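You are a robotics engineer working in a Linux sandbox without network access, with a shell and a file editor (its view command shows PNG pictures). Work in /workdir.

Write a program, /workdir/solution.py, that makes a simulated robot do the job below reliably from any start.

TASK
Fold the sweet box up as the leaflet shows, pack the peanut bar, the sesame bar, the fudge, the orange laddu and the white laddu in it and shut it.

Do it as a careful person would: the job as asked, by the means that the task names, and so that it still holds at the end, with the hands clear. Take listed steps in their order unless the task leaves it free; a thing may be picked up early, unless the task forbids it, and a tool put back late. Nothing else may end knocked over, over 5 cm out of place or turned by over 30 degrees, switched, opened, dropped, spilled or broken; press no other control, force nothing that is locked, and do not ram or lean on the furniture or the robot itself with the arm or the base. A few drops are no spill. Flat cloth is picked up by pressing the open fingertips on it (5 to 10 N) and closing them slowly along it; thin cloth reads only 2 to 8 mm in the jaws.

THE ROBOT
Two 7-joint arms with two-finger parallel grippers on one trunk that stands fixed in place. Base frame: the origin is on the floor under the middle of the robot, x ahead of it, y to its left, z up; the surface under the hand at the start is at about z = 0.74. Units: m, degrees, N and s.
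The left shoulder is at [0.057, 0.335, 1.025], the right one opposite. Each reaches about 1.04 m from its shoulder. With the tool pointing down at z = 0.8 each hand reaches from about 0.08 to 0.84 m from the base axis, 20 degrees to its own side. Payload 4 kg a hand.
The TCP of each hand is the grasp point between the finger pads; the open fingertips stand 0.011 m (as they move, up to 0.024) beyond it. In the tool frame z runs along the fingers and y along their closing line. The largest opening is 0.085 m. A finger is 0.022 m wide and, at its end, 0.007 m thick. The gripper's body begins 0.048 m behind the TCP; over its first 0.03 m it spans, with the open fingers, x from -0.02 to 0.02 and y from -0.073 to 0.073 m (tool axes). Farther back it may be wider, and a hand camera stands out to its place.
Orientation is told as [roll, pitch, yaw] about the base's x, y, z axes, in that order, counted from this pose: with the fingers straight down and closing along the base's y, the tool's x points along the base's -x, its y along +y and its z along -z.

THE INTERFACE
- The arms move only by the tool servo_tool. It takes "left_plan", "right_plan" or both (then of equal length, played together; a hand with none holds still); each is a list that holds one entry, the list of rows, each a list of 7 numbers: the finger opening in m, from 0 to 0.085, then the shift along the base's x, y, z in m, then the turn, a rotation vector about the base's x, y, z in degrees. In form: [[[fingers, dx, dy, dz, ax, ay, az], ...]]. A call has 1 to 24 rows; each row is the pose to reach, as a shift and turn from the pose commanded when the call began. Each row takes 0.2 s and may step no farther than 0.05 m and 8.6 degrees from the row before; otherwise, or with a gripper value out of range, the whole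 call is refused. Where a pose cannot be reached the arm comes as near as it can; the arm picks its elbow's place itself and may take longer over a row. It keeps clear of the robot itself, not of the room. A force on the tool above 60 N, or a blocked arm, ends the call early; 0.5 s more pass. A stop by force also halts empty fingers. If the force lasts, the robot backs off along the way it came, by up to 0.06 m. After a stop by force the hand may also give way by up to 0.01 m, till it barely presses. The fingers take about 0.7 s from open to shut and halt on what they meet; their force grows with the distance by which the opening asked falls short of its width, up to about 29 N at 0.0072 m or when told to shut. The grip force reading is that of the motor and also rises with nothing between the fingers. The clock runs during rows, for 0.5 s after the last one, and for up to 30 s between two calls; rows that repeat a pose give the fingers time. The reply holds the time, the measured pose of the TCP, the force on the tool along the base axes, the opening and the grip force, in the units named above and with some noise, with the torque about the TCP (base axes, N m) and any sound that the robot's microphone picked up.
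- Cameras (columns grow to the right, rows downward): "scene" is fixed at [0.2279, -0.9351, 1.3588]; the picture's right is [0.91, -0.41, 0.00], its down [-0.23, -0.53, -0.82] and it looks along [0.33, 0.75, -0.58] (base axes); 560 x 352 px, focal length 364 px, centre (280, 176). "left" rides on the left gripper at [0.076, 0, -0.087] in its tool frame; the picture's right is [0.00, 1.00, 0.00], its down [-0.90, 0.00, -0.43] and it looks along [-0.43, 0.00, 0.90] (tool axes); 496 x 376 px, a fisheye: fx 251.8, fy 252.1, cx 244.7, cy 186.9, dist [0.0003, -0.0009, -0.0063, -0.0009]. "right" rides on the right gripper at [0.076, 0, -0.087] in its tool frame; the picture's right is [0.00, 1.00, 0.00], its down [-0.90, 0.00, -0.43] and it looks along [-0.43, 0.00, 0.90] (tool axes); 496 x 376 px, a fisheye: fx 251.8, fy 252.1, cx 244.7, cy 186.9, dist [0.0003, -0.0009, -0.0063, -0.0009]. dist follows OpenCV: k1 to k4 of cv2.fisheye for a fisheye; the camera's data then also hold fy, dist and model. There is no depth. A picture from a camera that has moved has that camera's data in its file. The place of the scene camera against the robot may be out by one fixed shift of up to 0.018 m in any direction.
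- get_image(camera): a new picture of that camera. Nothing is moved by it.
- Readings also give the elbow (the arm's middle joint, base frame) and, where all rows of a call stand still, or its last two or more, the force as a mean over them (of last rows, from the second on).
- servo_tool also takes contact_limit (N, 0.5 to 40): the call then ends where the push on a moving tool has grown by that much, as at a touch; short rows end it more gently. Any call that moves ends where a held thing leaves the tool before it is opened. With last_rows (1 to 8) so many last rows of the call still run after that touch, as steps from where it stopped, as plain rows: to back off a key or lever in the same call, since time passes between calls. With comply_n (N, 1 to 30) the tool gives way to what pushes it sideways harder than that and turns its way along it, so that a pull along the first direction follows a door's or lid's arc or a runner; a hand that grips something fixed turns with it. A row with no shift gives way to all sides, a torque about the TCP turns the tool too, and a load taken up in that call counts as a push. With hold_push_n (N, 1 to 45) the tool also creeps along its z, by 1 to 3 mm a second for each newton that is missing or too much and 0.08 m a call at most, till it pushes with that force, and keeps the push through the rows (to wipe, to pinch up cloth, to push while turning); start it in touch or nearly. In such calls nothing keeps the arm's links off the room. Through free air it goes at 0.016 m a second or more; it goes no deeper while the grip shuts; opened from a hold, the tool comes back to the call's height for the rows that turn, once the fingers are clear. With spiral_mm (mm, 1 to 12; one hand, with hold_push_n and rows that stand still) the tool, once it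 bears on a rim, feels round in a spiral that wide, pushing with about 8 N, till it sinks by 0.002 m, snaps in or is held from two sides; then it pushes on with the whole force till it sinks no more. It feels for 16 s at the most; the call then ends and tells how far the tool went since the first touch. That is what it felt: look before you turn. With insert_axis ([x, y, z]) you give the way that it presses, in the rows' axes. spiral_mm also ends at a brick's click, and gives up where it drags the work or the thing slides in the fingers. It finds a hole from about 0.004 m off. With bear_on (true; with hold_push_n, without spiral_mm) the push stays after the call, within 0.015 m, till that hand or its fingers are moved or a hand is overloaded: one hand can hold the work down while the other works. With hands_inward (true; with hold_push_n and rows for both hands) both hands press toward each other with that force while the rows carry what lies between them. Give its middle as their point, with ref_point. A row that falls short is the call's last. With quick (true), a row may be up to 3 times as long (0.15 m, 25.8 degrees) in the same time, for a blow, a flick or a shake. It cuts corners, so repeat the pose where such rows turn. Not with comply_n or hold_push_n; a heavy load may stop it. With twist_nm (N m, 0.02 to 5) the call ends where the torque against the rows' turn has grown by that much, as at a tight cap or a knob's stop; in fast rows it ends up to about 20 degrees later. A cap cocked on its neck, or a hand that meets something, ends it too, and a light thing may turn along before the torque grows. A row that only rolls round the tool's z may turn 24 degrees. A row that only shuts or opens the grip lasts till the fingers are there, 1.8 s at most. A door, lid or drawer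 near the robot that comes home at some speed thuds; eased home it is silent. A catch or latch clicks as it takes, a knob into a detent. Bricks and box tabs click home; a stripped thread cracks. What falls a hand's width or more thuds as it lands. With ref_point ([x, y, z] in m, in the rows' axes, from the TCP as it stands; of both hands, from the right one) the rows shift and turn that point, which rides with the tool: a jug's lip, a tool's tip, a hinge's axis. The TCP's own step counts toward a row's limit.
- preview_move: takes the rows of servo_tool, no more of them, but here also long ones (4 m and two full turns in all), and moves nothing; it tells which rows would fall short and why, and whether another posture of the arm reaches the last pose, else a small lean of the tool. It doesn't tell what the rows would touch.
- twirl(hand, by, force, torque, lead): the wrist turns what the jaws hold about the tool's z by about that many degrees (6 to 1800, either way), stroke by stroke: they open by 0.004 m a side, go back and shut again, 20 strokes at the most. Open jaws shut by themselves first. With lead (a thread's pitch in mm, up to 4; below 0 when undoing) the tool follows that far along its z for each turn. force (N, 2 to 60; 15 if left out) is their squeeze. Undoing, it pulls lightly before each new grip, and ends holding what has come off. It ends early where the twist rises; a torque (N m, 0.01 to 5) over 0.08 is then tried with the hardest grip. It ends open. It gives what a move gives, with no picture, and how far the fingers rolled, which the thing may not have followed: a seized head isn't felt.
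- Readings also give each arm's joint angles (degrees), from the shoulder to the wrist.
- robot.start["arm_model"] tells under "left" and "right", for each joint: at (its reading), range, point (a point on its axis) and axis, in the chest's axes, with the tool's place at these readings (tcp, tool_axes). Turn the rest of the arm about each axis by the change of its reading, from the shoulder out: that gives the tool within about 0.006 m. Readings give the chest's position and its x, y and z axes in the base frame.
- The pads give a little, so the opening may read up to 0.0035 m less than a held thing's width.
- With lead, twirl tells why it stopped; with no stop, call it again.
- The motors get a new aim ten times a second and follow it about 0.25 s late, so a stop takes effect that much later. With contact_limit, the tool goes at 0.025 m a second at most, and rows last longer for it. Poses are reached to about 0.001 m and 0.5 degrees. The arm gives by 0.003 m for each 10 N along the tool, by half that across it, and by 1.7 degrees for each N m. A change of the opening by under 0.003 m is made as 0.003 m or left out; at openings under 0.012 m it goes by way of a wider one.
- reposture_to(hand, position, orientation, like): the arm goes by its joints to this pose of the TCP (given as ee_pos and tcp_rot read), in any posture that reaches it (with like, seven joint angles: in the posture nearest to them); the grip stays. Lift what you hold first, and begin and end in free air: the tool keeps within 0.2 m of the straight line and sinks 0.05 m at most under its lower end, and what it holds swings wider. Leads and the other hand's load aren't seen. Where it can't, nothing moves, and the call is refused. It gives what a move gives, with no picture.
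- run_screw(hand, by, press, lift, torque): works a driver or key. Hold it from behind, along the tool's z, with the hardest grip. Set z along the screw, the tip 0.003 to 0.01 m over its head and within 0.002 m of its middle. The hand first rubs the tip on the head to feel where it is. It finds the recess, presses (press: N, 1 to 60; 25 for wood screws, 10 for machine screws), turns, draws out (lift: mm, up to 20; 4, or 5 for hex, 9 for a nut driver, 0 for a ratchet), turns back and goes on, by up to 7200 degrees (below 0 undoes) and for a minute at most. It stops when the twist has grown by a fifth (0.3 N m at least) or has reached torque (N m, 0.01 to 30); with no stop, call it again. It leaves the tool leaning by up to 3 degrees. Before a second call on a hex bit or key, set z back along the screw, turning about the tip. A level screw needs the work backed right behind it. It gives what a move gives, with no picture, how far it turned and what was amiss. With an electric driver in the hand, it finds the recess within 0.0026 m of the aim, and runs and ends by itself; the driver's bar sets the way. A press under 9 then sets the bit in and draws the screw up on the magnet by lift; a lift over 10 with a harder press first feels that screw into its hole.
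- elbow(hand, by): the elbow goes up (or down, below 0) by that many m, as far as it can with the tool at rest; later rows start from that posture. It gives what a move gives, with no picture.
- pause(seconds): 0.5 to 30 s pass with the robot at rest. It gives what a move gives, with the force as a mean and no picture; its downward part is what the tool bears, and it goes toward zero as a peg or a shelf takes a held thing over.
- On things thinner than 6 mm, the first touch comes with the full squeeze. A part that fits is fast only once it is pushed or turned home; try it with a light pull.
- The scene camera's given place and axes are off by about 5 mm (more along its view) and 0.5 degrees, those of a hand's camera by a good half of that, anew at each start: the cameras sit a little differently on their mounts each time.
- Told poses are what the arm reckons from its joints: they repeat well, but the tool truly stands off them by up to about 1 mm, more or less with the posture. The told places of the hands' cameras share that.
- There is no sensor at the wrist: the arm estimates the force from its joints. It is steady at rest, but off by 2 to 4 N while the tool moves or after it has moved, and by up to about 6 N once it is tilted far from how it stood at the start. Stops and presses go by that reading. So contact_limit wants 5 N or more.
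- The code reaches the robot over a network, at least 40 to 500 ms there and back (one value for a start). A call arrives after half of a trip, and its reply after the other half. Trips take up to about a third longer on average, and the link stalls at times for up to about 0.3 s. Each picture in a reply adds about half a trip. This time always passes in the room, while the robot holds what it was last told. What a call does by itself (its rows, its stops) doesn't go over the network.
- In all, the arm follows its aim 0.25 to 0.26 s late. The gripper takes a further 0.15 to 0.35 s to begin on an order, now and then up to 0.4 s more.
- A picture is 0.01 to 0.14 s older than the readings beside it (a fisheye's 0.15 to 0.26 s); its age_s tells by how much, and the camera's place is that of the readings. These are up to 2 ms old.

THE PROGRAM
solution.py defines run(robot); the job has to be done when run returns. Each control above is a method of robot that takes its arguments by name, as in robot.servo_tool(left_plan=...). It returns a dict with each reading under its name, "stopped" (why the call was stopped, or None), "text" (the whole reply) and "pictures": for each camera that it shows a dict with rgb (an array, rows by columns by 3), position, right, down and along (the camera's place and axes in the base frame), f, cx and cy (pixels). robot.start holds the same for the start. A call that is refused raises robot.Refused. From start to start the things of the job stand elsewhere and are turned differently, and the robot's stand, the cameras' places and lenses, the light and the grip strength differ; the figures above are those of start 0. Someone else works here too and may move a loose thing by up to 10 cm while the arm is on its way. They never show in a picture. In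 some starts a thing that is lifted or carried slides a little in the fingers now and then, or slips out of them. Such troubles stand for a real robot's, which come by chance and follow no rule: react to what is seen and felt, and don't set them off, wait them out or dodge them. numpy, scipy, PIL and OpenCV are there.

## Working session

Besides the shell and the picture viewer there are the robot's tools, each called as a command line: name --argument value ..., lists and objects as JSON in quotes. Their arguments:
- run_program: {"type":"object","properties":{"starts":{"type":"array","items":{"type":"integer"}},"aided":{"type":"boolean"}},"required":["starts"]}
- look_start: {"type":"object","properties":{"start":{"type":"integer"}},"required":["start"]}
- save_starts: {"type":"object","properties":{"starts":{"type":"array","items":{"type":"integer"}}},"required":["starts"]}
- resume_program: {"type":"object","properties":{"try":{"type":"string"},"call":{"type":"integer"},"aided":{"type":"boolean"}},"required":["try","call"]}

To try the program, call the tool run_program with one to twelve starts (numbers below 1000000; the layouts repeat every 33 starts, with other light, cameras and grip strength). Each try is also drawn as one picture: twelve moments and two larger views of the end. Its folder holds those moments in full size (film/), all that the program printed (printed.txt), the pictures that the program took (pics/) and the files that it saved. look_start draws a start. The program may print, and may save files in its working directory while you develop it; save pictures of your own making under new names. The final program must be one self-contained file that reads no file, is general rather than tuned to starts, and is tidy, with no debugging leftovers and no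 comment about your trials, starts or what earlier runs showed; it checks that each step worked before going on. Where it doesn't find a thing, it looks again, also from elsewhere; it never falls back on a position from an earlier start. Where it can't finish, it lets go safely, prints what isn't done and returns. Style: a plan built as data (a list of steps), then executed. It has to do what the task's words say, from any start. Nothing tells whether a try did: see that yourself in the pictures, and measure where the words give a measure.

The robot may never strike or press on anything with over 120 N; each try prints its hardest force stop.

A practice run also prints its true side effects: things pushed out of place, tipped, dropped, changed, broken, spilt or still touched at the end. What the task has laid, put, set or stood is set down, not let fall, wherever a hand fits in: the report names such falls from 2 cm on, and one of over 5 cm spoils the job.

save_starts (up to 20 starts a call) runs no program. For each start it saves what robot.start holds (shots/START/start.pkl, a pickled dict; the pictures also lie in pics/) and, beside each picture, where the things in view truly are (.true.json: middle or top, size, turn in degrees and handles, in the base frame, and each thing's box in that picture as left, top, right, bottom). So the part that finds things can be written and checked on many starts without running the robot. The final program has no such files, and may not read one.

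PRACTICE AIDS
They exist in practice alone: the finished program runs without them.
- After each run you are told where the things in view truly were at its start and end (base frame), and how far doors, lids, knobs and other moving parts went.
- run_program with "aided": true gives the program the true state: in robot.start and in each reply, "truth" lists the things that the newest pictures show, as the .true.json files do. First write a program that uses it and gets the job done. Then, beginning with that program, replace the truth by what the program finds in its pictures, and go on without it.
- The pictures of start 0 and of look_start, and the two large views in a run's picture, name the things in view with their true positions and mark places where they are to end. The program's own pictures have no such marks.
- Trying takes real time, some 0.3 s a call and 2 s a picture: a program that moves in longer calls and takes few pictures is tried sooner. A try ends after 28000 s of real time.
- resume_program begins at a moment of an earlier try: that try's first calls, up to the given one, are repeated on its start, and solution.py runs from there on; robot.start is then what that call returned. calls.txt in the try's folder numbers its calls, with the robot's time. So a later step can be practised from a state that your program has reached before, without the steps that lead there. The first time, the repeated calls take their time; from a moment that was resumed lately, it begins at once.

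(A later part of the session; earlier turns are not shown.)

```bash
cd /workdir && cat src/b_box.py src/c_sweets.py
```

```text
# ------------------------------------------------------------- the cameras

WOOD = np.array([128.0, 88.0, 70.0], np.float32)
# A camera's errors: shift (3), turn (3), zoom in percent, and how far bright edges spread in pixels.
CAMERA_DOUBT = np.array([3.0, 3.0, 4.0, 0.4, 0.4, 0.4, 0.6, 0.5])


def sample(image, pixels, outside=0):
    pixels = np.asarray(pixels, np.float32)
    return cv2.remap(image, pixels[..., 0], pixels[..., 1], cv2.INTER_LINEAR, borderValue=outside)


def disc(radius):
    return cv2.getStructuringElement(cv2.MORPH_ELLIPSE, (2 * radius + 1,) * 2)


def grid(xs, ys, z):
    return np.stack(np.broadcast_arrays(xs[:, None], ys[None, :], float(z)), -1)


class View:
    """A picture of a hand's fisheye camera, its colours balanced on the table's wood."""

    def __init__(self, hand, picture, gain, errors):
        self.hand = hand
        self.picture = picture
        self.correct(errors)
        self.rgb = picture["rgb"].astype(np.float32) * gain
        red, green, blue = cv2.split(cv2.GaussianBlur(self.rgb, (0, 0), 0.7))
        self.yellowness = green - blue
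        self.card = ((green - blue > 0.33 * green + 8) & (green < 1.1 * red)).astype(np.float32)
        smooth = cv2.morphologyEx(self.yellowness, cv2.MORPH_CLOSE, disc(6))
        seam = (self.yellowness < 0.65 * smooth) * cv2.morphologyEx(self.card, cv2.MORPH_CLOSE, disc(6))
        self.cut = self.card + 8 * cv2.GaussianBlur(seam, (0, 0), 2.5)
        self.wood = ((red > 1.17 * green) & (red < 1.9 * green) & (blue > 0.62 * green)
                     & (red > 50) & (green < 165)).astype(np.float32)
        black = ((red < 1.3 * blue + 4) & (red < 75)).astype(np.uint8)
        black = cv2.dilate(cv2.morphologyEx(black, cv2.MORPH_OPEN, disc(3)), disc(4))
        self.clear = 1 - black.astype(np.float32)

    def correct(self, errors):
        picture = self.picture
        axes = np.array([picture["right"], picture["down"], picture["along"]])
        self.at = 1000 * np.array(picture["position"]) - TABLE_ORIGIN + errors[:3] @ axes
        self.axes = rotation(errors[3:6]) @ axes
        self.focal = np.array([picture["f"], picture["fy"]]) * (1 + errors[6] / 100)
        self.centre = np.array([picture["cx"], picture["cy"]])
        self.spread = errors[7]

    def distortion(self, angle):
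        return np.polyval([*self.picture["dist"][::-1], 1], angle ** 2)

    def project(self, points):
        seen = (points - self.at) @ self.axes.T
        aside = np.hypot(seen[..., 0], seen[..., 1]) + 1e-9
        angle = np.minimum(np.arctan2(aside, seen[..., 2]), 1.5)
        return seen[..., :2] * (angle * self.distortion(angle) / aside)[..., None] * self.focal + self.centre

    def rays(self, pixels):
        flat = (pixels - self.centre) / self.focal
        radius = np.linalg.norm(flat, axis=1) + 1e-9
        angle = radius
        for _ in range(4):
            angle = radius / self.distortion(np.minimum(angle, 1.5))
        return np.c_[flat * (np.sin(angle) / radius)[:, None], np.cos(angle)] @ self.axes


def colour_gain(hand, pictures):
    """The factors that give the table the same colour in every camera and light."""
    colours = []
    for picture in pictures:
        view = View(hand, picture, np.ones(3, np.float32), np.zeros(8))
        pixels = view.project(grid(sweep(530, 760, 6), sweep(-650, 380, 6), 0))
        colours.append(sample(view.rgb, pixels)[np.linalg.norm(pixels - view.centre, axis=-1) < 220])
    colours = np.concatenate(colours)
    red, green, blue = colours.T
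    wood = (red > 1.15 * green) & (red > 60) & (blue > 0.55 * green)
    require(wood.sum() > 100, "the table isn't in view")
    return WOOD / np.median(colours[wood], axis=0)


# ----------------------------------------------------------------- the box

CARD = 3.0
SIDE_X, EAR_Y, WALL_Y = 91.5, 93.3, 96.6
WALL_HEIGHT, LID_LENGTH, FLAP_LENGTH = 51.0, 183.0, 42.0

# A panel of the flat blank hangs on its parent by a crease through `hinge`, and lies toward `out`.
Panel = namedtuple("Panel", "parent hinge out outline")


def mirrored(outline, sx=-1, sy=1):
    return [(sx * x, sy * y) for x, y in outline]


def symmetric(half):
    return half + mirrored(half)[::-1]


def make_panels():
    side = [(91.5, -93.3), (142.7, -93.3), (142.7, 93.3), (91.5, 93.3)]
    ear = [(94.5, 93.3), (140.5, 93.3), (140.5, 133), (130, 152.5), (94.5, 152.5)]
    wing = [(86.8, -155), (96, -158), (106, -166), (117, -181), (128, -201), (128, -307), (86.8, -323)]
    inner = [(89, 154.3), (86.5, 202.5), (67, 202.5), (64, 205.5), (35, 205.5), (32, 202.5)]
    panels = {
        "floor": (None, (0, 0), (1, 0), symmetric([(91.5, -96.6), (91.5, 96.6)])),
        "front wall": ("floor", (0, 96.6), (0, 1), symmetric([(92.5, 96.6), (92.5, 147.6)])),
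        "wall top": ("front wall", (0, 147.6), (0, 1), symmetric([(89, 147.6), (89, 154.3)])),
        "inner wall": ("wall top", (0, 154.3), (0, 1), symmetric(inner)),
        "back wall": ("floor", (0, -96.6), (0, -1), symmetric([(90.5, -96.6), (90.5, -147.5)])),
        "lid": ("back wall", (0, -147.5), (0, -1), symmetric([(86.8, -147.5), (86.8, -330.5)])),
        "flap": ("lid", (0, -330.5), (0, -1), symmetric([(81, -330.5), (69, -372.5)])),
    }
    for end, sx in (("near", -1), ("far", 1)):
        panels[end + " side"] = ("floor", (sx * 91.5, 0), (sx, 0), mirrored(side, sx))
        panels[end + " front ear"] = (end + " side", (0, 93.3), (0, 1), mirrored(ear, sx))
        panels[end + " back ear"] = (end + " side", (0, -93.3), (0, -1), mirrored(ear, sx, -1))
        panels[end + " wing"] = ("lid", (sx * 86.8, 0), (sx, 0), mirrored(wing, sx))
    return {name: Panel(parent, *(np.array(part, float) for part in parts))
            for name, (parent, *parts) in panels.items()}


PANELS = make_panels()
NAMES = list(PANELS)
CREASES = NAMES[1:]
NOTHING, CUT_EDGE = -1, -2
MAP_CORNER, MAP_SCALE = np.array([-150.0, -380.0]), 3


def make_panel_map():
    """A raster of the flat blank that holds each panel's number."""
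    raster = np.full((300 * MAP_SCALE, 592 * MAP_SCALE), NOTHING, np.int16)
    for number, panel in enumerate(PANELS.values()):
        corners = (panel.outline - MAP_CORNER)[:, ::-1] * MAP_SCALE
        cv2.fillPoly(raster, [corners.astype(np.int32)], number)
    return raster


def make_rim():
    """Points along the panels' outlines: panel number, place and outward normal."""
    rim = []
    for number, panel in enumerate(PANELS.values()):
        sense = np.sign(cv2.contourArea(panel.outline.astype(np.float32), True))
        for a, b in zip(panel.outline, np.roll(panel.outline, -1, 0)):
            length = np.linalg.norm(b - a)
            along = (b - a) / length
            if length > 9:
                rim += [(number, *(a + s * along), *turned(along, -90 * sense)) for s in sweep(4, length - 4, 6)]
    rim = np.array(rim)
    return rim[:, 0].astype(int), rim[:, 1:3], rim[:, 3:5]


PANEL_MAP = make_panel_map()
RIM_PANEL, RIM_POINT, RIM_NORMAL = make_rim()


def family(name):
    """A panel and all that hangs on it."""
    return [name] + [n for child in NAMES if PANELS[child].parent == name for n in family(child)]


class Box:
    """Where the box lies and how far each crease is folded, kept up to date from pictures."""

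    def __init__(self, place=(0, 0, 0)):
        self.place = np.array(place, float)
        self.angle = dict.fromkeys(CREASES, 0.0)

    def to_table(self, q):
        yaw = self.place[2]
        return np.r_[turned(q[:2], yaw) + self.place[:2], q[2], q[3] + yaw, turned(q[4:6], yaw), q[6]]

    def from_table(self, q):
        yaw = self.place[2]
        return np.r_[self.local(q[:2]), q[2], q[3] - yaw, turned(q[4:6], -yaw), q[6]]

    def local(self, points):
        return turned(points - self.place[:2], -self.place[2])

    def frames(self):
        """For each panel, the turn and shift that take the flat blank to the table frame."""
        turns, shifts = [rotation((0, 0, self.place[2]))], [np.r_[self.place[:2], 0]]
        for name in CREASES:
            parent, hinge, out, _ = PANELS[name]
            number = NAMES.index(parent)
            fold = rotation(np.array([out[1], -out[0], 0]) * self.angle[name])
            pivot = np.array([*hinge, CARD / 2])
            turns.append(turns[number] @ fold)
            shifts.append(turns[number] @ (pivot - fold @ pivot) + shifts[number])
        return np.array(turns), np.array(shifts)

    def folded(self, numbers, points):
        turns, shifts = self.frames()
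        return np.einsum("nij,nj->ni", turns[numbers], points) + shifts[numbers]

    def corners(self, name):
        outline = PANELS[name].outline
        return self.folded([NAMES.index(name)] * len(outline), np.c_[outline, np.full(len(outline), CARD)])

    def cast(self, view, rays, names=NAMES):
        """What each ray meets first (a panel's number, CUT_EDGE or NOTHING), and how far off."""
        met, depth = np.full(len(rays), NOTHING), np.full(len(rays), np.inf)
        turns, shifts = self.frames()
        for number in map(NAMES.index, names):
            eye, ways = (view.at - shifts[number]) @ turns[number], rays @ turns[number]
            near = CARD if eye[2] > CARD / 2 else 0
            for level, what in ((near, number), (CARD - near, CUT_EDGE)):
                far = (level - eye[2]) / (ways[:, 2] + 1e-12)
                cell = (eye[:2] + far[:, None] * ways[:, :2] - MAP_CORNER) * MAP_SCALE
                cell = np.clip(cell, 0, np.array(PANEL_MAP.shape) - 1).astype(int)
                hit = (PANEL_MAP[cell[:, 0], cell[:, 1]] == number) & (far > 0) & (far < depth)
                met[hit], depth[hit] = what, far[hit]
        return met, depth

    def search(self, views):
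        """Finds the box roughly, anywhere on the table, by its footprint."""
        cell = 6
        xs, ys = np.arange(0, 1250, cell), np.arange(-950, 750, cell)
        votes, count = 0, 0
        for view in views:
            pixels = view.project(grid(xs, ys, CARD))
            clear = sample(view.clear, pixels)
            votes, count = votes + clear * (2 * sample(view.card, pixels) - 1), count + clear
        evidence = (votes / np.maximum(count, 1)).astype(np.float32)
        half, found = 390 // cell, []
        for yaw in range(-180, 180, 3):
            self.place = np.array([0.0, 0.0, yaw])
            shape = np.zeros((2 * half + 1,) * 2, np.float32)
            for name in NAMES:
                cv2.fillPoly(shape, [np.int32(np.round(self.corners(name)[:, 1::-1] / cell + half))], 1)
            scores = cv2.matchTemplate(evidence + 0.4 * np.abs(evidence), shape, cv2.TM_CCORR)
            _, score, _, (column, row) = cv2.minMaxLoc(scores)
            found.append((score, xs[row + half], ys[column + half], yaw))
        self.place = np.array(max(found)[1:], float)

    def scan(self, views, name, low, high):
        """Sets one crease to the angle at which the box looks most like the pictures."""
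        moving, angles = family(name), sweep(low, high, 3)
        swept = []
        for self.angle[name] in angles[::3]:
            swept += [self.corners(n) for n in moving]
        scores = np.zeros(len(angles))
        for view in views:
            area = np.zeros(view.clear.shape, np.uint8)
            cv2.fillConvexPoly(area, cv2.convexHull(np.int32(view.project(np.concatenate(swept)))), 1)
            rows, columns = np.nonzero(cv2.dilate(area, disc(6)) * view.clear)
            every = len(rows) // 6000 + 1
            rows, columns = rows[::every], columns[::every]
            rays, votes = view.rays(np.c_[columns, rows]), 2 * view.card[rows, columns] - 1
            rest, rest_depth = self.cast(view, rays, [n for n in NAMES if n not in moving])
            for k, self.angle[name] in enumerate(angles):
                met, depth = self.cast(view, rays, moving)
                met = np.where(depth < rest_depth, met, rest)
                scores[k] += every * (votes[met >= 0].sum() + view.cut[rows, columns][met == CUT_EDGE].sum())
        self.angle[name] = angles[np.argmax(scores)]

    def match_edges(self, view, reach):
        """Pairs the rim points in sight with yellow edges at most `reach` off; also counts the former."""
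        turns, shifts = self.frames()
        above = np.einsum("ni,ni->n", view.at - shifts, turns[:, :, 2]) > CARD / 2
        flat = np.c_[RIM_POINT, CARD * above[RIM_PANEL]]
        points = self.folded(RIM_PANEL, flat)
        pixels = view.project(points)
        along, outward = (view.project(self.folded(RIM_PANEL, flat + np.c_[way, np.zeros(len(way))])) - pixels
                          for way in (turned(RIM_NORMAL, 90), RIM_NORMAL))
        normals = turned(along, 90) / (np.linalg.norm(along, axis=1, keepdims=True) + 1e-9)
        normals *= np.sign(np.sum(normals * outward, axis=1, keepdims=True))
        keep = sample(view.clear, pixels[None])[0] > 0.99
        for offset in (-3, 1.5, 3.5):
            met, _ = self.cast(view, view.rays(pixels + offset * normals))
            keep &= met == RIM_PANEL if offset < 0 else met < 0
        keep[0] |= not keep.any()
        numbers, flat, pixels, normals = RIM_PANEL[keep], flat[keep], pixels[keep], normals[keep]
        scale = view.focal[0] / np.linalg.norm(points[keep] - view.at, axis=1)
        limit = np.clip(reach * scale, 2, 60)[:, None]
        offsets = np.arange(-int(limit.max()) - 4, int(limit.max()) + 5)
        lines = pixels[:, None] + offsets[None, :, None] * normals[:, None]
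        profile, card = sample(view.yellowness, lines), sample(view.card, lines)
        inner, outer = np.roll(profile, 3, 1), np.roll(profile, -3, 1)
        drop = np.roll(profile, 1, 1) - np.roll(profile, -1, 1)
        before, after = np.roll(drop, 1, 1), np.roll(drop, -1, 1)
        edge = ((drop >= before) & (drop > after) & (drop > 0.2 * inner) & (outer < 0.55 * inner)
                & (np.roll(card, 3, 1) > 0.5) & (sample(view.clear, lines) > 0.99) & (np.abs(offsets) <= limit))
        best = np.arange(len(edge)), np.argmin(np.where(edge, np.abs(offsets), 999), axis=1)
        fine = (after - before)[best] / (2 * np.maximum((2 * drop - before - after)[best], 1e-6))
        seen = pixels + (offsets[best[1]] + fine)[:, None] * normals
        return [part[edge[best]] for part in (numbers, flat, seen, normals, scale)], len(numbers)

    def fit(self, views, reaches_mm, doubt, errors=None):
        """Fits the place, the creases in `doubt` and, if given, the cameras' errors to the edges seen.

        Returns how many rim points lie on an edge, and their share of those in sight.
        """
        hands = list(errors or ())
        prior = np.r_[self.place, [self.angle[name] for name in doubt], np.zeros(8 * len(hands))]
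        spread = np.r_[30, 30, 10, list(doubt.values()), np.tile(CAMERA_DOUBT, len(hands))]

        def misses(x):
            values = prior + x * spread
            self.place = values[:3]
            self.angle.update(zip(doubt, values[3:]))
            if errors:
                errors.update(zip(hands, values[3 + len(doubt):].reshape(-1, 8)))
                for view in views:
                    view.correct(errors[view.hand])
            turns, shifts = self.frames()
            parts = []
            for view, (numbers, flat, seen, normals, scale) in zip(views, matches):
                pixels = view.project(np.einsum("nij,nj->ni", turns[numbers], flat) + shifts[numbers])
                parts.append((np.sum((pixels - seen) * normals, axis=1) + view.spread) / np.hypot(0.4, 0.4 * scale))
            return np.concatenate(parts)

        def costs(x, slack):
            miss = misses(x) / slack
            return np.r_[np.sign(miss) * np.sqrt(np.log1p(miss ** 2)), 2 * x]

        x = np.zeros(len(prior))
        for reach in reaches_mm:
            matches, counts = zip(*(self.match_edges(view, reach) for view in views))
            x = least_squares(costs, x, args=(max(1, reach / 2),), max_nfev=6, ftol=1e-3).x
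            good = np.sum(np.abs(misses(x)) < 2.5)
        return good, good / sum(counts)


# -------------------------------------------------------------- the sweets

# A sweet's place is (x, y, yaw); its width lies along the yaw. `slot` is its place in the box.
Sweet = namedtuple("Sweet", "shape width length height colour slot")
SWEETS = {
    "peanut bar": Sweet("bar", 40, 90, 20, (215, 145, 85), (27, -33, 0)),
    "sesame bar": Sweet("bar", 40, 90, 20, (235, 215, 170), (-27, -33, 0)),
    "fudge": Sweet("square", 44, 44, 22, (145, 190, 90), (0, 48, 0)),
    "orange laddu": Sweet("ball", 41, 41, 33, (240, 160, 55), (-53, 42, 90)),
    "white laddu": Sweet("ball", 41, 41, 33, (230, 222, 205), (53, 42, 90)),
}
SYMMETRY = {"bar": 180, "square": 90, "ball": 15}
LABEL, STRIPE, CUP, YELLOW = (225, 220, 215), (200, 75, 70), (60, 30, 25), (215, 180, 50)
SWEET_LEVEL = 20.0
LEAST_LIKENESS = 0.76

Grasp = namedtuple("Grasp", "pick put goal")


def rectangle(width, length):
    return np.array([(1, 1), (-1, 1), (-1, -1), (1, -1)]) * (width / 2, length / 2)


def circle(radius):
    return radius * heading(np.arange(0, 360, 15)).T


def placed(outline, place):
    return turned(outline, place[2]) + place[:2]


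def footprint(name, place):
    sweet = SWEETS[name]
    outline = circle(sweet.width / 2) if sweet.shape == "ball" else rectangle(sweet.width, sweet.length)
    return placed(outline, place)


def top_points(name, place):
    """Points all over the sweet's top."""
    rim = footprint(name, place)
    rim = np.concatenate([np.linspace(a, b, int(np.linalg.norm(b - a) / 5) + 1, endpoint=False)
                          for a, b in zip(rim, np.roll(rim, -1, 0))])
    points = np.concatenate([place[:2] + (rim - place[:2]) * share for share in (1, 0.75, 0.5, 0.25)])
    return np.c_[points, np.full(len(points), SWEETS[name].height)]


def layers(sweet):
    """The sweet as a stack of flat shapes: height, outline and colour."""
    colour = np.array(sweet.colour, float)
    if sweet.shape == "ball":
        cup = [(z, circle(15 + z / 3), CUP) for z in sweep(0, 16, 2)]
        return cup + [(18 + 15 * sin(a), circle(19 * cos(a)), colour * (0.75 + 0.25 * sin(a)))
                      for a in sweep(0, 80, 10)]
    parts = [(rectangle(sweet.width, sweet.length), colour)]
    if sweet.shape == "bar":
        parts.append((rectangle(sweet.width, 38), np.array(LABEL)))
    stack = [(z, outline, 0.75 * tint) for z in sweep(0, sweet.height, 2) for outline, tint in parts]
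    if sweet.shape == "bar":
        parts += [(rectangle(sweet.width, 4) + (0, y), STRIPE) for y in (-17, 17)]
    return stack + [(sweet.height, outline, tint) for outline, tint in parts]


def likeness(top_view, cell, sweet, yaw, eye, ground):
    """How well each spot of a view from above matches the sweet as it looks from `eye`."""
    half = int((np.hypot(sweet.width, sweet.length) / 2 + 16) / cell)
    paint = np.full((2 * half + 1, 2 * half + 1, 4), (*ground, 0), np.uint8)
    for z, outline, colour in layers(sweet):
        seen = eye[:2] + (turned(outline, yaw) - eye[:2]) * (eye[2] - SWEET_LEVEL) / (eye[2] - z)
        corners = np.int32(16 * (seen[:, ::-1] / cell + half))
        cv2.fillConvexPoly(paint, corners, (*map(float, colour), 1), shift=4)
    mask = cv2.dilate(paint[..., 3], disc(round(7 / cell))).astype(np.float32)
    mask /= mask.sum()
    pattern = paint[..., :3].astype(np.float32)
    pattern = cv2.GaussianBlur(pattern, (0, 0), 1.2 / cell)
    pattern -= np.einsum("ij,ijk->k", mask, pattern)
    power = np.einsum("ij,ijk->", mask, pattern ** 2)
    shared = sum(cv2.filter2D(top_view[..., k], -1, pattern[..., k] * mask) for k in range(3))
    variance = cv2.filter2D((top_view ** 2).sum(2), -1, mask) - (cv2.filter2D(top_view, -1, mask) ** 2).sum(2)
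    return shared / np.sqrt(power * np.maximum(variance, 0.35 * power))


def best_matches(view, sweet, centre, radius, cell, yaws, eye, ground, count=1):
    """The places within `radius` of `centre` that look most like the sweet, with their likeness."""
    steps = np.arange(-radius - 66, radius + 66 + cell, cell)
    xs, ys = centre[0] + steps, centre[1] + steps
    top_view = sample(view.rgb, view.project(grid(xs, ys, SWEET_LEVEL)))
    scores = np.array([likeness(top_view, cell, sweet, yaw, eye, ground) for yaw in yaws])
    inside = np.abs(steps) <= radius
    best, matches = scores.max(0) * np.outer(inside, inside), []
    for _ in range(count):
        row, column = np.unravel_index(np.argmax(best), best.shape)
        matches.append((best[row, column], np.array([xs[row], ys[column], yaws[np.argmax(scores[:, row, column])]])))
        best[np.hypot(xs[:, None] - xs[row], ys - ys[column]) < 30] = 0
    return matches


def sightings(view, name, centre, radius, ground=WOOD):
    """Likely places of one sweet in one picture, as (likeness, name, place)."""
    sweet = SWEETS[name]
    ball = sweet.shape == "ball"
    yaws = [0] if ball else np.arange(0, SYMMETRY[sweet.shape], 12)
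    found = []
    for rough, place in best_matches(view, sweet, centre, radius, 3, yaws, np.array([0, 0, 1e4]), ground, 3):
        if rough > 0.45:
            yaws = [0] if ball else place[2] + sweep(-12, 12, 2)
            eye = view.at - (*place[:2], 0)
            score, place = best_matches(view, sweet, place, 14, 1, yaws, eye, ground)[0]
            found.append((score, name, place))
    return found


def sort_out(found):
    """Gives each sweet its likeliest place that no likelier sweet has taken."""
    places = {}
    for score, name, place in sorted(found, key=lambda sighting: -sighting[0]):
        free = all(np.linalg.norm((place - other)[:2]) > 36 for other in places.values())
        if score > LEAST_LIKENESS and name not in places and free:
            places[name] = place
    return places
```

```bash
cd /workdir && cat src/d_paths.py src/e_job.py
```

```text
# ---------------------------------------------- hand poses, in the box frame

# A hand that presses the box to the table while the other one folds.
Hold = namedtuple("Hold", "hand pose force")
LEFT_ON_FLOOR = Hold("left", pose(0, 45, 9, 90, (0, 35)), 22)
RIGHT_ON_FLOOR = Hold("right", pose(0, -60, 4, -45, (0, -10)), 24)
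LEFT_ON_LID = Hold("left", pose(10, -180, 9, 120, (-18, 32)), 24)

# How the outer finger's tip gets under a rim, bends the panel and leaves: (inward of the rim, height, lean).
# A short panel is bent against the inner finger, which presses the card behind the crease down.
Stroke = namedtuple("Stroke", "opening enter bend leave")
SHORT = Stroke(OPEN, [(-10, 3, 12), (-10, 3, 12), (6, 3, 12)],
               [(16, 3, 12), (16, 3, 12), (17, 1, -1), (20, 13, -8)],
               [(4, 10, 4), (-12, 12, 10), (-12, 70, 4)])
LONG = Stroke(50, [(-10, 4, 20), (-10, 4, 20), (8, 4, 20)],
              [(13, 4, 20), (13, 4, 20), (13, 4, 20), (26, 30, 20), (46, 55, 15), (66, 72, 10), (92, 84, 5)],
              [(40, 62, 10), (0, 62, 10), (0, 90, 10)])

# The other hand pinches a wall and tips the box by it, so that the rim comes off the table.
# It tilts or lifts the wall, or (lift below 0) lowers it beyond the table's edge, like a seesaw.
Prop = namedtuple("Prop", "wall pose tilt lift stroke")

# A panel's rim, `length` from its crease, where a hand takes it `offset` along the crease.
# One without a prop hangs over the table's edge, and the wrist sways aside to keep off the trunk.
Edge = namedtuple("Edge", "hand length offset yaw hold prop sway", defaults=[None, 0])
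EDGES = {
    "near side": Edge("right", 51.2, -32, -270, LEFT_ON_FLOOR, sway=28),
    "far side": Edge("right", 51.2, -32, -270, LEFT_ON_FLOOR,
                     Prop("near side", pose(-SIDE_X, -32, 30, 90, (0, 32)), 10, -9, SHORT)),
    "front wall": Edge("left", 105.9, -62, 180, RIGHT_ON_FLOOR,
                       Prop("near side", pose(-SIDE_X, 10, 25, -270, (0, -20)), -6, 30, LONG)),
    "near wing": Edge("right", 41.2, -270, -270, LEFT_ON_LID, sway=-30),
    "far wing": Edge("right", 41.2, -258, -270, LEFT_ON_LID,
                     Prop("near wing", pose(-86.8, -258, 20, 90, (0, 35)), 10, -9, SHORT)),
    "flap": Edge("right", 42.0, -54, -180, LEFT_ON_LID,
                 Prop("near wing", pose(-86.8, -205, 16, 90, (0, 40)), 0, 21, SHORT)),
}


def rest_angle(fold):
    """Where a crease springs back to."""
    return 0.54 * (fold - 9.5)


def on_wall(prop, angle, opening):
    """The fingers are on both faces of a wall that is folded to this angle."""
    _, hinge, out, _ = PANELS[prop.wall]
    turn, pivot = rotation(np.array([out[1], -out[0], 0]) * (angle - 90)), np.array([*hinge, CARD / 2])
    yaw, lean = attitude(turn @ tool_axes(prop.pose) @ TOOL_DOWN, prop.pose[3])
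    return pose(*(pivot + turn @ (prop.pose[:3] - pivot)), yaw, lean, opening)


def pad_at(name, tip, lean, opening=OPEN, sway=0):
    """The outer finger's pad ends at `tip`: so far out from the crease, and so high."""
    panel, edge = PANELS[name], EDGES[name]
    out, z = tip - opening / 2 * heading(-lean)
    spot = panel.hinge + out * panel.out + edge.offset * np.abs(panel.out[::-1])
    turn = rotation((*turned(lean * panel.out, 90), 0)) @ rotation((-sway, 0, 0)) @ rotation((0, 0, edge.yaw))
    return pose(*spot, z, *attitude(turn, edge.yaw), opening)


def pad_behind(name, angle):
    """The pad pushes against the rim and the outer face of a panel."""
    edge = EDGES[name]
    rim = edge.length * heading(angle) + CARD / 2 * (heading(angle - 90) + (0, 1))
    if edge.prop:
        lean, push = np.interp(angle, (60, 90), (11, 0)), np.interp(angle, (0, 15, 45, 90), (10, 15, 14, 3))
        depth = min(np.interp(angle, (30, 60, 90, 100), (14, 24, 22, 9)), rim[1] - 1.5 if angle < 90 else 99)
    else:
        lean, push = np.interp(angle, (35, 90), (26, 0)), np.interp(angle, (0, 20, 90), (3, 8, 3))
        depth = np.interp(angle, (0, 90, 100), (26, 22, 9))
    tip = rim - depth * heading(max(angle, 90 - lean)) - (push * (angle <= 90), 0)
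    return pad_at(name, tip, lean, np.interp(angle, (40, 90), (OPEN, 36)), edge.sway * lean / 26)


def behind_ear(name, angle, yaw, lean):
    """The shut fingers stand against the outer face of an ear of an upright side."""
    sx, sy = PANELS[PANELS[name].parent].out[0], PANELS[name].out[1]
    axes = tool_axes(pose(0, 0, 0, yaw, lean))
    normal = np.array([sx * cos(angle), sy * sin(angle), 0])
    half = np.abs(normal @ axes[:, :2]) @ (FINGER_HALF_WIDTH, FINGER_THICKNESS) + CARD / 2
    touch = np.array([sx * (SIDE_X + 0.5 - 40 * sin(angle)), sy * (EAR_Y + 40 * cos(angle)), 36])
    return pose(*(touch + half * normal + 10 * axes[:, 2]), yaw, lean)


def behind_front(angle):
    """The inner finger's back pushes the rim of the front wall, which is still straight."""
    y, z = EDGES["front wall"].length * heading(angle) + (WALL_Y + CARD / 2 + FINGER_THICKNESS, -9.5)
    return pose(0, y + 30, z, 180, opening=60)


def rolling(angle):
    """The inner finger rolls the inner wall over, while the outer one comes to back the front wall."""
    crease = np.array([WALL_Y, WALL_HEIGHT + CARD / 2]) + 6.7 * heading(90 + angle / 2) + CARD / 2 * heading(angle)
    if angle < 90:
        (y, z), opening = crease + 39 * heading(90 + angle) + (FINGER_THICKNESS, 0), 60
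    else:
        y, z = crease + 32.5 * heading(90 + angle)
        opening = WALL_Y + CARD / 2 + np.interp(angle, (90, 120, 150), (20, 4, 0)) - y
    return pose(0, y + opening / 2, z, 180, opening=opening)


def astride_front(y, z, opening):
    return pose(0, y, z, 180, opening=opening)


def along_lid(back, lid, distance):
    """(y, z) of the point of the lid at this distance from its crease."""
    return np.array([-WALL_Y, CARD / 2]) + WALL_HEIGHT * heading(180 - back) + distance * heading(180 - back - lid)


def on_flap(back, flap, depth, opening):
    """The fingers reach so deep over the flap's rim."""
    tip = along_lid(back, 0, LID_LENGTH) + (FLAP_LENGTH - depth) * heading(180 - back - flap)
    return pose(0, *tip, -180, (0, back + flap - 90), opening)


def behind_lid(back, lid, distance, lean, opening=0, gap=0):
    """The upper finger's tip touches the lid's outer face."""
    touch = along_lid(back, lid, distance) + (CARD / 2 + gap) * heading(270 - back - lid)
    finger = opening / 2 + (FINGER_THICKNESS if back + lid + lean < 180 else 0)
    return pose(0, *(touch - finger * heading(lean)), -180, (0, -lean), opening)


def astride_lid(gape):
    """One finger backs the back wall, the other keeps the lid down to this gape."""
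    lean = gape + np.degrees(np.arcsin((17.4 * cos(gape) - 1.5 * sin(gape) - 1.5) / OPEN))
    return pose(0, *((-WALL_Y - CARD / 2, 35) + OPEN / 2 * heading(lean)), -180, (0, -lean), OPEN)


def before_flap(y, z, lean=0):
    return pose(0, y, z, 90, (0, lean), 30)


def eye_over(x, y, z, yaw, tilt=25):
    """The open hand has its camera at this point; at a tilt of 25 it looks straight down."""
    q = pose(0, 0, 0, yaw, tilt * heading(yaw), OPEN)
    return shifted(q, *((x, y, z) - tcp_of(q) - tool_axes(q) @ (76, 0, -87)))


def hand_points(q):
    """Points on the fingers, their links and the camera."""
    half = q[6] / 2
    profile = [(11, half + out, back) for out in (0, 7) for back in (0, 12, 24, 37)]
    profile += [(14, half + 16, 41), (14, half + 25, 45), (14, 45 + 0.66 * half, 50), (38, 45, 85)]
    points = [(x * across, side * y, -back) for x, y, back in profile for across in (-1, 0, 1) for side in (-1, 1)]
    points += [(92, y, -92) for y in (-45, -22, 0, 22, 45)]
    return np.array(points) @ tool_axes(q).T + q[:3]


def room_around(q, obstacles):
    """How near the hand passes by the obstacles' top points as it comes straight down to this pose."""
    apart = hand_points(q)[:, None] - obstacles[np.linalg.norm(obstacles[:, :2] - q[:2], axis=1) < 160]
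    return np.min(np.linalg.norm(apart[..., :2], axis=2)[apart[..., 2] < 2], initial=99)


# ----------------------------------------------------------------- the job

TRAVEL_Z = 90
MAP_XS, MAP_YS = np.arange(250.0, 950.0, 4), np.arange(-650.0, 520.0, 4)


class Bench:
    """The hands and eyes at the table: moving, looking and holding the box down."""

    def __init__(self, robot):
        self.robot = robot
        self.arms = Arms(robot)
        self.box = Box()
        self.gain = {}
        self.errors = {hand: np.zeros(8) for hand in HANDS}
        self.holding = None
        self.table_edge = None
        self.work_place = None

    def move(self, step=42, **paths):
        """Moves the hands through poses of the table frame."""
        stopped = self.arms.move(paths, step)
        require(not stopped, f"a move was stopped: {stopped}")

    def go(self, step=42, **paths):
        """Moves the hands through poses of the box frame."""
        self.move(step, **{hand: [self.box.to_table(q) for q in path] for hand, path in paths.items()})

    def travel(self, height=TRAVEL_Z, **goals):
        """Takes the hands up, across and down to poses of the table frame, round each other if need be."""
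        if self.holding and self.holding.hand in goals:
            self.holding = None
        aim = self.arms.aim
        enough = min(25, gap_between(**aim), gap_between(**{**aim, **goals})) - 3
        routes = []
        for aside in (0, 60, 120, 200):
            paths = {}
            for hand, goal in goals.items():
                up, down = (at_height(q, max(q[2], height)) for q in (aim[hand], goal))
                detour = [shifted(q, y=aside * np.sign(SHOULDER[hand][1])) for q in (up, down) if aside]
                paths[hand] = [up, *detour, down, goal]
            routes.append((min(gap_between(**{**aim, **row}) for row in self.arms.rows(paths, 20)), paths))
            if routes[-1][0] >= enough:
                break
        self.move(**max(routes, key=lambda route: route[0])[1])

    def over(self, height=TRAVEL_Z, **goals):
        """Takes the hands up, across and down to poses of the box frame."""
        self.travel(height, **{hand: self.box.to_table(q) for hand, q in goals.items()})

    def tip(self, hand):
        return self.box.from_table(self.arms.measured(hand))

    def felt(self, hand):
        force = self.arms.force(hand)
        return np.r_[turned(force[:2], -self.box.place[2]), force[2]]

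    def picture(self, hand):
        return self.robot.get_image(camera=hand)["pictures"][hand]

    def view(self, hand):
        return View(hand, self.picture(hand), self.gain[hand], self.errors[hand])

    def fits(self, views, unknown):
        box = self.box
        for reaches_mm in ((20, 8), (35, 20, 12, 8)):
            box.fit(views, reaches_mm, {})
            for name, (low, high) in unknown.items():
                box.scan(views, name, low, high)
            count, share = box.fit(views, (5, 3), {name: 2.0 for name in CREASES if box.angle[name]})
            if count >= 40 and share > 0.6:
                break
        return count >= 40 and share > 0.45

    def look(self, *hands, unknown=None):
        """Measures the box anew; `unknown` gives the ranges of the creases that may have changed."""
        require(self.fits([self.view(hand) for hand in hands], unknown or {}), "the box isn't where it was")

    def find_box(self):
        """Looks for the box from above, and from other places if it isn't seen."""
        x, y = min(self.box.place[0], 600), self.box.place[1]
        angles = dict(self.box.angle)
        unknown = {name: (min(angle - 45, 0), 96) for name, angle in angles.items() if angle}
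        for height, aside in ((290, 0), (290, 70), (380, -70)):
            self.travel(left=eye_over(x - 40, max(y + 130, -100) + aside, height, 180),
                        right=eye_over(x - 40, min(y - 170, -200) + aside, height, -180))
            views = [self.view(hand) for hand in HANDS]
            if aside:
                self.box.angle.update(angles)
                self.box.search(views)
            if self.fits(views, unknown):
                return
        raise Trouble("the box isn't to be seen")

    def hold(self, hold, **others):
        """Presses the box down with one hand; the other one goes to its pose meanwhile."""
        hand = hold.hand
        if self.holding is hold:
            self.over(**others)
        else:
            self.over(**{hand: shifted(hold.pose, z=9)}, **others)
            self.go(8, **{hand: [shifted(hold.pose, z=-hold.force / 1.5)]})
        for _ in range(2):
            excess = self.arms.force(hand) - (0, 0, hold.force)
            if np.linalg.norm(excess) < 3.5:
                break
            aim, tip = self.arms.aim[hand], self.arms.measured(hand)
            give = aim[:3] + np.clip(excess / 1.6, -12, 12) - tip[:3]
            give *= min(1, MOST_GIVE / np.linalg.norm(give))
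            self.move(5, **{hand: [np.r_[tip[:3] + give, aim[3:]]]})
        require(self.arms.force(hand)[2] > 12 and self.tip(hand)[2] < hold.pose[2] + 5, "the box isn't held down")
        self.holding = hold

    def let_go(self):
        """Opens the fingers a little and draws both hands up and away."""
        self.holding = None
        here = {hand: self.arms.measured(hand) for hand in HANDS}
        loose = {hand: shifted(q, opening=min(q[6] + 16, OPEN)) for hand, q in here.items()}
        self.arms.move({hand: [q] * 3 + [shifted(q, *(-70 * tool_axes(q)[:, 2] * (q[2] < 260)))]
                        for hand, q in loose.items()}, 15)


class Folder(Bench):
    """The steps that fold and shut the box."""

    def prise(self, name):
        """Starts the fold of a flat panel: one hand tips the box up and backs it, the other takes the rim."""
        edge, out = EDGES[name], PANELS[name].out
        hand, helper, prop, stroke = edge.hand, edge.hold.hand, edge.prop, edge.prop.stroke

        def pads(spots):
            return [pad_at(name, np.array([edge.length - inward, z]), lean, stroke.opening) for inward, z, lean in spots]

        def pinch(share, push=0, opening=0):
            q = on_wall(prop, self.box.angle[prop.wall] - share * prop.tilt, opening)
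            return shifted(q, *(push * out), share * prop.lift)

        above, loose = pads([(-14, 80, 8)])[0], pinch(0, opening=40)
        self.over(**{hand: above, helper: shifted(loose, z=60)})
        self.look(*HANDS)
        self.go(25, **{helper: [loose] * 2 + [pinch(0)] * 3})
        require(1 < self.tip(helper)[6] < 12, f"the {prop.wall} isn't between the fingers")
        if prop.lift < 0:
            self.box.place = np.array([self.table_edge + 52, self.box.place[1], 0])
        self.go(18, **{helper: [pinch(0), pinch(1)], hand: [above]})
        self.go(20, **{hand: pads(stroke.enter)})
        self.go(16, **{hand: pads(stroke.bend), helper: [pinch(1, 9), pinch(1, 9), pinch(0, 9)]})
        self.go(16, **{hand: pads(stroke.leave), helper: [pinch(0)]})
        self.box.place = np.array([self.work_place[0], self.box.place[1], 0])
        self.go(18, **{helper: [pinch(0)] * 2 + [loose] * 4 + [shifted(loose, z=60)] * 2, hand: pads(stroke.leave[-1:])})
        self.look(*HANDS, unknown={name: (0, 60)})

    def fold_up(self, name, fold):
        """Turns a panel up to this angle with the other hand holding the box, and lets it spring back."""
        edge, out = EDGES[name], PANELS[name].out
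        if edge.prop and edge.length * sin(self.box.angle[name]) < 8:
            self.prise(name)
        hand, above = edge.hand, pad_at(name, np.array([edge.length + 12, 70]), 4)
        self.hold(edge.hold, **{hand: above})
        self.look(*HANDS)
        require(not edge.prop or edge.length * sin(self.box.angle[name]) > 6, f"the {name} stays flat")
        path = [pad_behind(name, a) for a in sweep(self.box.angle[name] - 3, 90, 15)]
        self.go(25, **{hand: [shifted(path[0], *(26 * out), z) for z in (50, 0)]})
        self.go(edge.length / 2, **{hand: [path[0]] + path})
        if fold > 90:
            self.box.angle[name] = 85.0
            self.look(*HANDS, unknown={name: (-21, 96)})
            require(self.box.angle[name] > 45, f"the {name} slipped off the finger")
            self.go(edge.length / 5, **{hand: [pad_behind(name, a) for a in sweep(90, fold, 11)]})
        goal, onward, extra = pad_behind(name, fold), np.r_[-out * sin(fold), cos(fold)], 0
        for _ in range(3 if fold > 150 else 0):
            short = (goal - self.tip(hand))[:3] @ onward
            if short < 2 or extra >= MOST_GIVE:
                break
            extra = min(extra + 2 * short, MOST_GIVE)
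            self.go(6, **{hand: [shifted(goal, *(extra * onward))]})
        back = [pad_behind(name, a) for a in sweep(fold, rest_angle(fold) - 15, 20)]
        self.go(16, **{hand: back + [shifted(back[-1], *(12 * out), 10)]})
        self.go(**{hand: [shifted(back[-1], *(12 * out), 55)] * 2})
        self.box.angle[name] = rest_angle(fold)

    def raise_panel(self, name, fold, least):
        """Folds a panel so far over that it stays up at `least` degrees."""
        unknown = {name: (0, 105), **{ear: (-66, 30) for ear in family(name)[1:]}}
        for extra in (0, 6):
            if self.box.angle[name] < least:
                self.fold_up(name, fold + extra)
                self.look(*HANDS, unknown=unknown)
        require(self.box.angle[name] >= least, f"the {name} doesn't stay up")

    def turn_ear(self, name, hold, yaw, lean, fold, least):
        """Sweeps an ear inward, so far that it stays at `least` degrees."""
        hand = "left" if hold.hand == "right" else "right"
        self.hold(hold, **{hand: at_height(behind_ear(name, self.box.angle[name] - 20, yaw, lean), TRAVEL_Z)})
        self.look(*HANDS, unknown={name: (-66, 96)})
        path = [behind_ear(name, a, yaw, lean) for a in sweep(self.box.angle[name] - 20, fold, 15)]
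        self.go(25, **{hand: [at_height(path[0], 70), path[0]]})
        self.go(14, **{hand: path[1:]})
        back = [behind_ear(name, a, yaw, lean) for a in sweep(fold, rest_angle(fold) - 20, 25)]
        self.go(25, **{hand: back[1:] + [at_height(back[-1], TRAVEL_Z)] * 2})
        self.box.angle[name] = rest_angle(fold)
        self.look(*HANDS, unknown={name: (-66, 105)})
        require(self.box.angle[name] >= least, f"the {name} doesn't stay in")

    def raise_front(self):
        self.prise("front wall")
        require(self.box.angle["front wall"] > 25, "the front wall stays flat")

    def roll_in(self):
        """Stands the front wall up, rolls the inner wall over the ears, squeezes it to its slots
        and presses it down until both tabs have clicked."""
        first = max(self.box.angle["front wall"] - 14, 20)
        self.hold(RIGHT_ON_FLOOR, left=shifted(behind_front(first), y=10, z=60))
        self.look(*HANDS)
        self.arms.clicks = 0
        self.go(18, left=[behind_front(a) for a in sweep(first, 90, 10)])
        self.go(7, left=[rolling(a) for a in sweep(15, 90, 15)])
        self.go(4, left=[rolling(a) for a in sweep(105, 165, 15)])
        self.go(3, left=[astride_front(*squeeze) for squeeze in ((85, 11, 26), (88, 12, 18), (91, 13, 10))])
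        for z in (14, 17, 20):
            self.go(3, left=[astride_front(93.5, z, 0)] * 6)
            if self.tip("left")[6] < 10.2:
                break
        require(7.5 < self.tip("left")[6] < 11, "the inner wall didn't reach its slots")
        press = pose(-66, 86, 56, 0, (-20, 0))
        self.go(4, left=[astride_front(93.5, 2, 0)])
        self.over(right=shifted(press, z=18))
        for deeper in (8, 13, 18, 22):
            if self.arms.clicks < 2:
                self.go(6, right=[shifted(press, z=-deeper)] * 2)
        self.over(right=pose(-40, -60, 110, -45, (0, -10)))
        self.go(25, left=[astride_front(93.5, 14, 32)] * 4 + [astride_front(93.5, TRAVEL_Z, 32)])
        self.box.angle.update({name: 89.0 for name in CREASES if "side" in name or "front" in name})
        self.box.angle.update({"wall top": 85.0, "inner wall": 95.0})
        self.look(*HANDS, unknown={"front wall": (30, 93)})
        require(self.arms.clicks and self.box.angle["front wall"] > 75, "the tabs don't hold")

    def raise_back(self):
        """Takes the flap and swings the back wall upright, so that it stays off the table."""
        self.hold(LEFT_ON_FLOOR, right=on_flap(0, 55, -60, 45))
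        self.look(*HANDS, unknown={"back wall": (0, 45), "flap": (15, 90)})
        back, flap = max(self.box.angle["back wall"], 0), self.box.angle["flap"] + 6
        self.go(25, right=[on_flap(back, flap, -30, 40), on_flap(back, flap, 17, 40)] + [on_flap(back, flap, 18, 0)] * 3)
        require(1.5 < self.tip("right")[6] < 6, "the flap isn't between the fingers")
        self.go(25, right=[on_flap(a, np.interp(a, (0, 90), (flap, 42)), 18, 0) for a in sweep(back, 96, 6)])
        self.go(25, right=[on_flap(a, 45, 18, 0) for a in sweep(90, 42, 6)])
        self.go(right=[on_flap(42, 45, 18, 45)] * 4 + [on_flap(42, 45, -30, 45)] * 2)
        self.box.angle["back wall"] = 24.0
        self.look(*HANDS, unknown={"back wall": (0, 60), "lid": (-12, 30), "flap": (15, 90)})
        require(self.lid_slope() > 15, "the back wall has sunk back to the table")

    def lid_slope(self):
        """How steeply the open lid's end stands over the back wall's foot."""
        y, z = along_lid(self.box.angle["back wall"], self.box.angle["lid"], LID_LENGTH)
        return np.degrees(np.arctan2(z, -WALL_Y - y))

    def shut_lid(self):
        """Swings the lid over against the left hand as a stop, tucks the flap in and presses it home."""
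        stop = pose(0, 107, 38, 90, (0, 45), 60)
        self.over(200, right=pose(0, -420, 200, -180, (0, -25)))
        self.over(left=shifted(stop, y=20, z=40))
        self.look(*HANDS, unknown={"back wall": (0, 60), "lid": (-12, 30)})
        slope = self.lid_slope()
        under = behind_lid(slope, 0, 165, 60, gap=16)
        self.go(left=[shifted(stop, y=10), stop], right=[shifted(under, y=-70, z=20), under])
        self.go(25, right=[behind_lid(a, 0, np.interp(a, (40, 90), (165, 140)), np.interp(a, (40, 90), (60, 55)),
                                      gap=np.interp(a, (slope, slope + 20), (10, 0))) for a in sweep(slope, 90, 6)]
                + [behind_lid(90, a, 140, 55) for a in (8, 16, 24, 30)])
        self.go(12, right=[behind_lid(90, 30 + 10 * k, 140 - 55 * k, 55, min(1, 1.5 * k) * OPEN)
                           for k in sweep(0.1, 1, 0.1)] + [astride_lid(45)] * 2)
        self.box.angle.update({"back wall": 90.0, "lid": 43.0})
        self.look("left")
        self.go(10, right=[astride_lid(gape) for gape in sweep(45, 24, 5)])
        self.go(left=[pose(0, 160, 70, 90, (0, 40), 40), before_flap(160, 105), before_flap(135, 105)])
        self.box.angle["lid"] = 65.0
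        self.look("left", unknown={"lid": (45, 90), "flap": (15, 90)})
        self.go(8, left=[before_flap(116, 103), before_flap(103, 88), before_flap(91, 74, 5)])
        self.go(6, left=[before_flap(84, 58.5, 12)], right=[astride_lid(19)])
        self.go(6, right=[astride_lid(gape) for gape in (15, 12, 9)])
        self.go(10, left=[before_flap(115, 59, 12), before_flap(125, 105), before_flap(125, 105)])
        self.box.angle.update({"lid": 82.0, "flap": 95.0})
        self.look("left", unknown={"lid": (60, 93), "flap": (15, 99)})
        require(self.box.angle["flap"] > 75 and self.box.angle["lid"] > 78, "the flap isn't inside")
        self.go(left=[before_flap(72, 100)], right=[astride_lid(7)])
        stopped = self.arms.move({"left": [self.box.to_table(before_flap(72, 51))]}, 8, contact_limit=14)
        require(not stopped, "the lid doesn't go down")
        self.go(20, left=[before_flap(72, 100)], right=[shifted(astride_lid(7), y=-30, z=45)])
        self.over(left=eye_over(0, 130, 230, 180), right=eye_over(0, -190, 230, -180))
        self.box.angle.update({"lid": 90.0, "flap": 90.0})
        self.look(*HANDS, unknown={"lid": (45, 93)})
        require(self.box.angle["back wall"] + self.box.angle["lid"] > 176, "the lid has come up again")
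```

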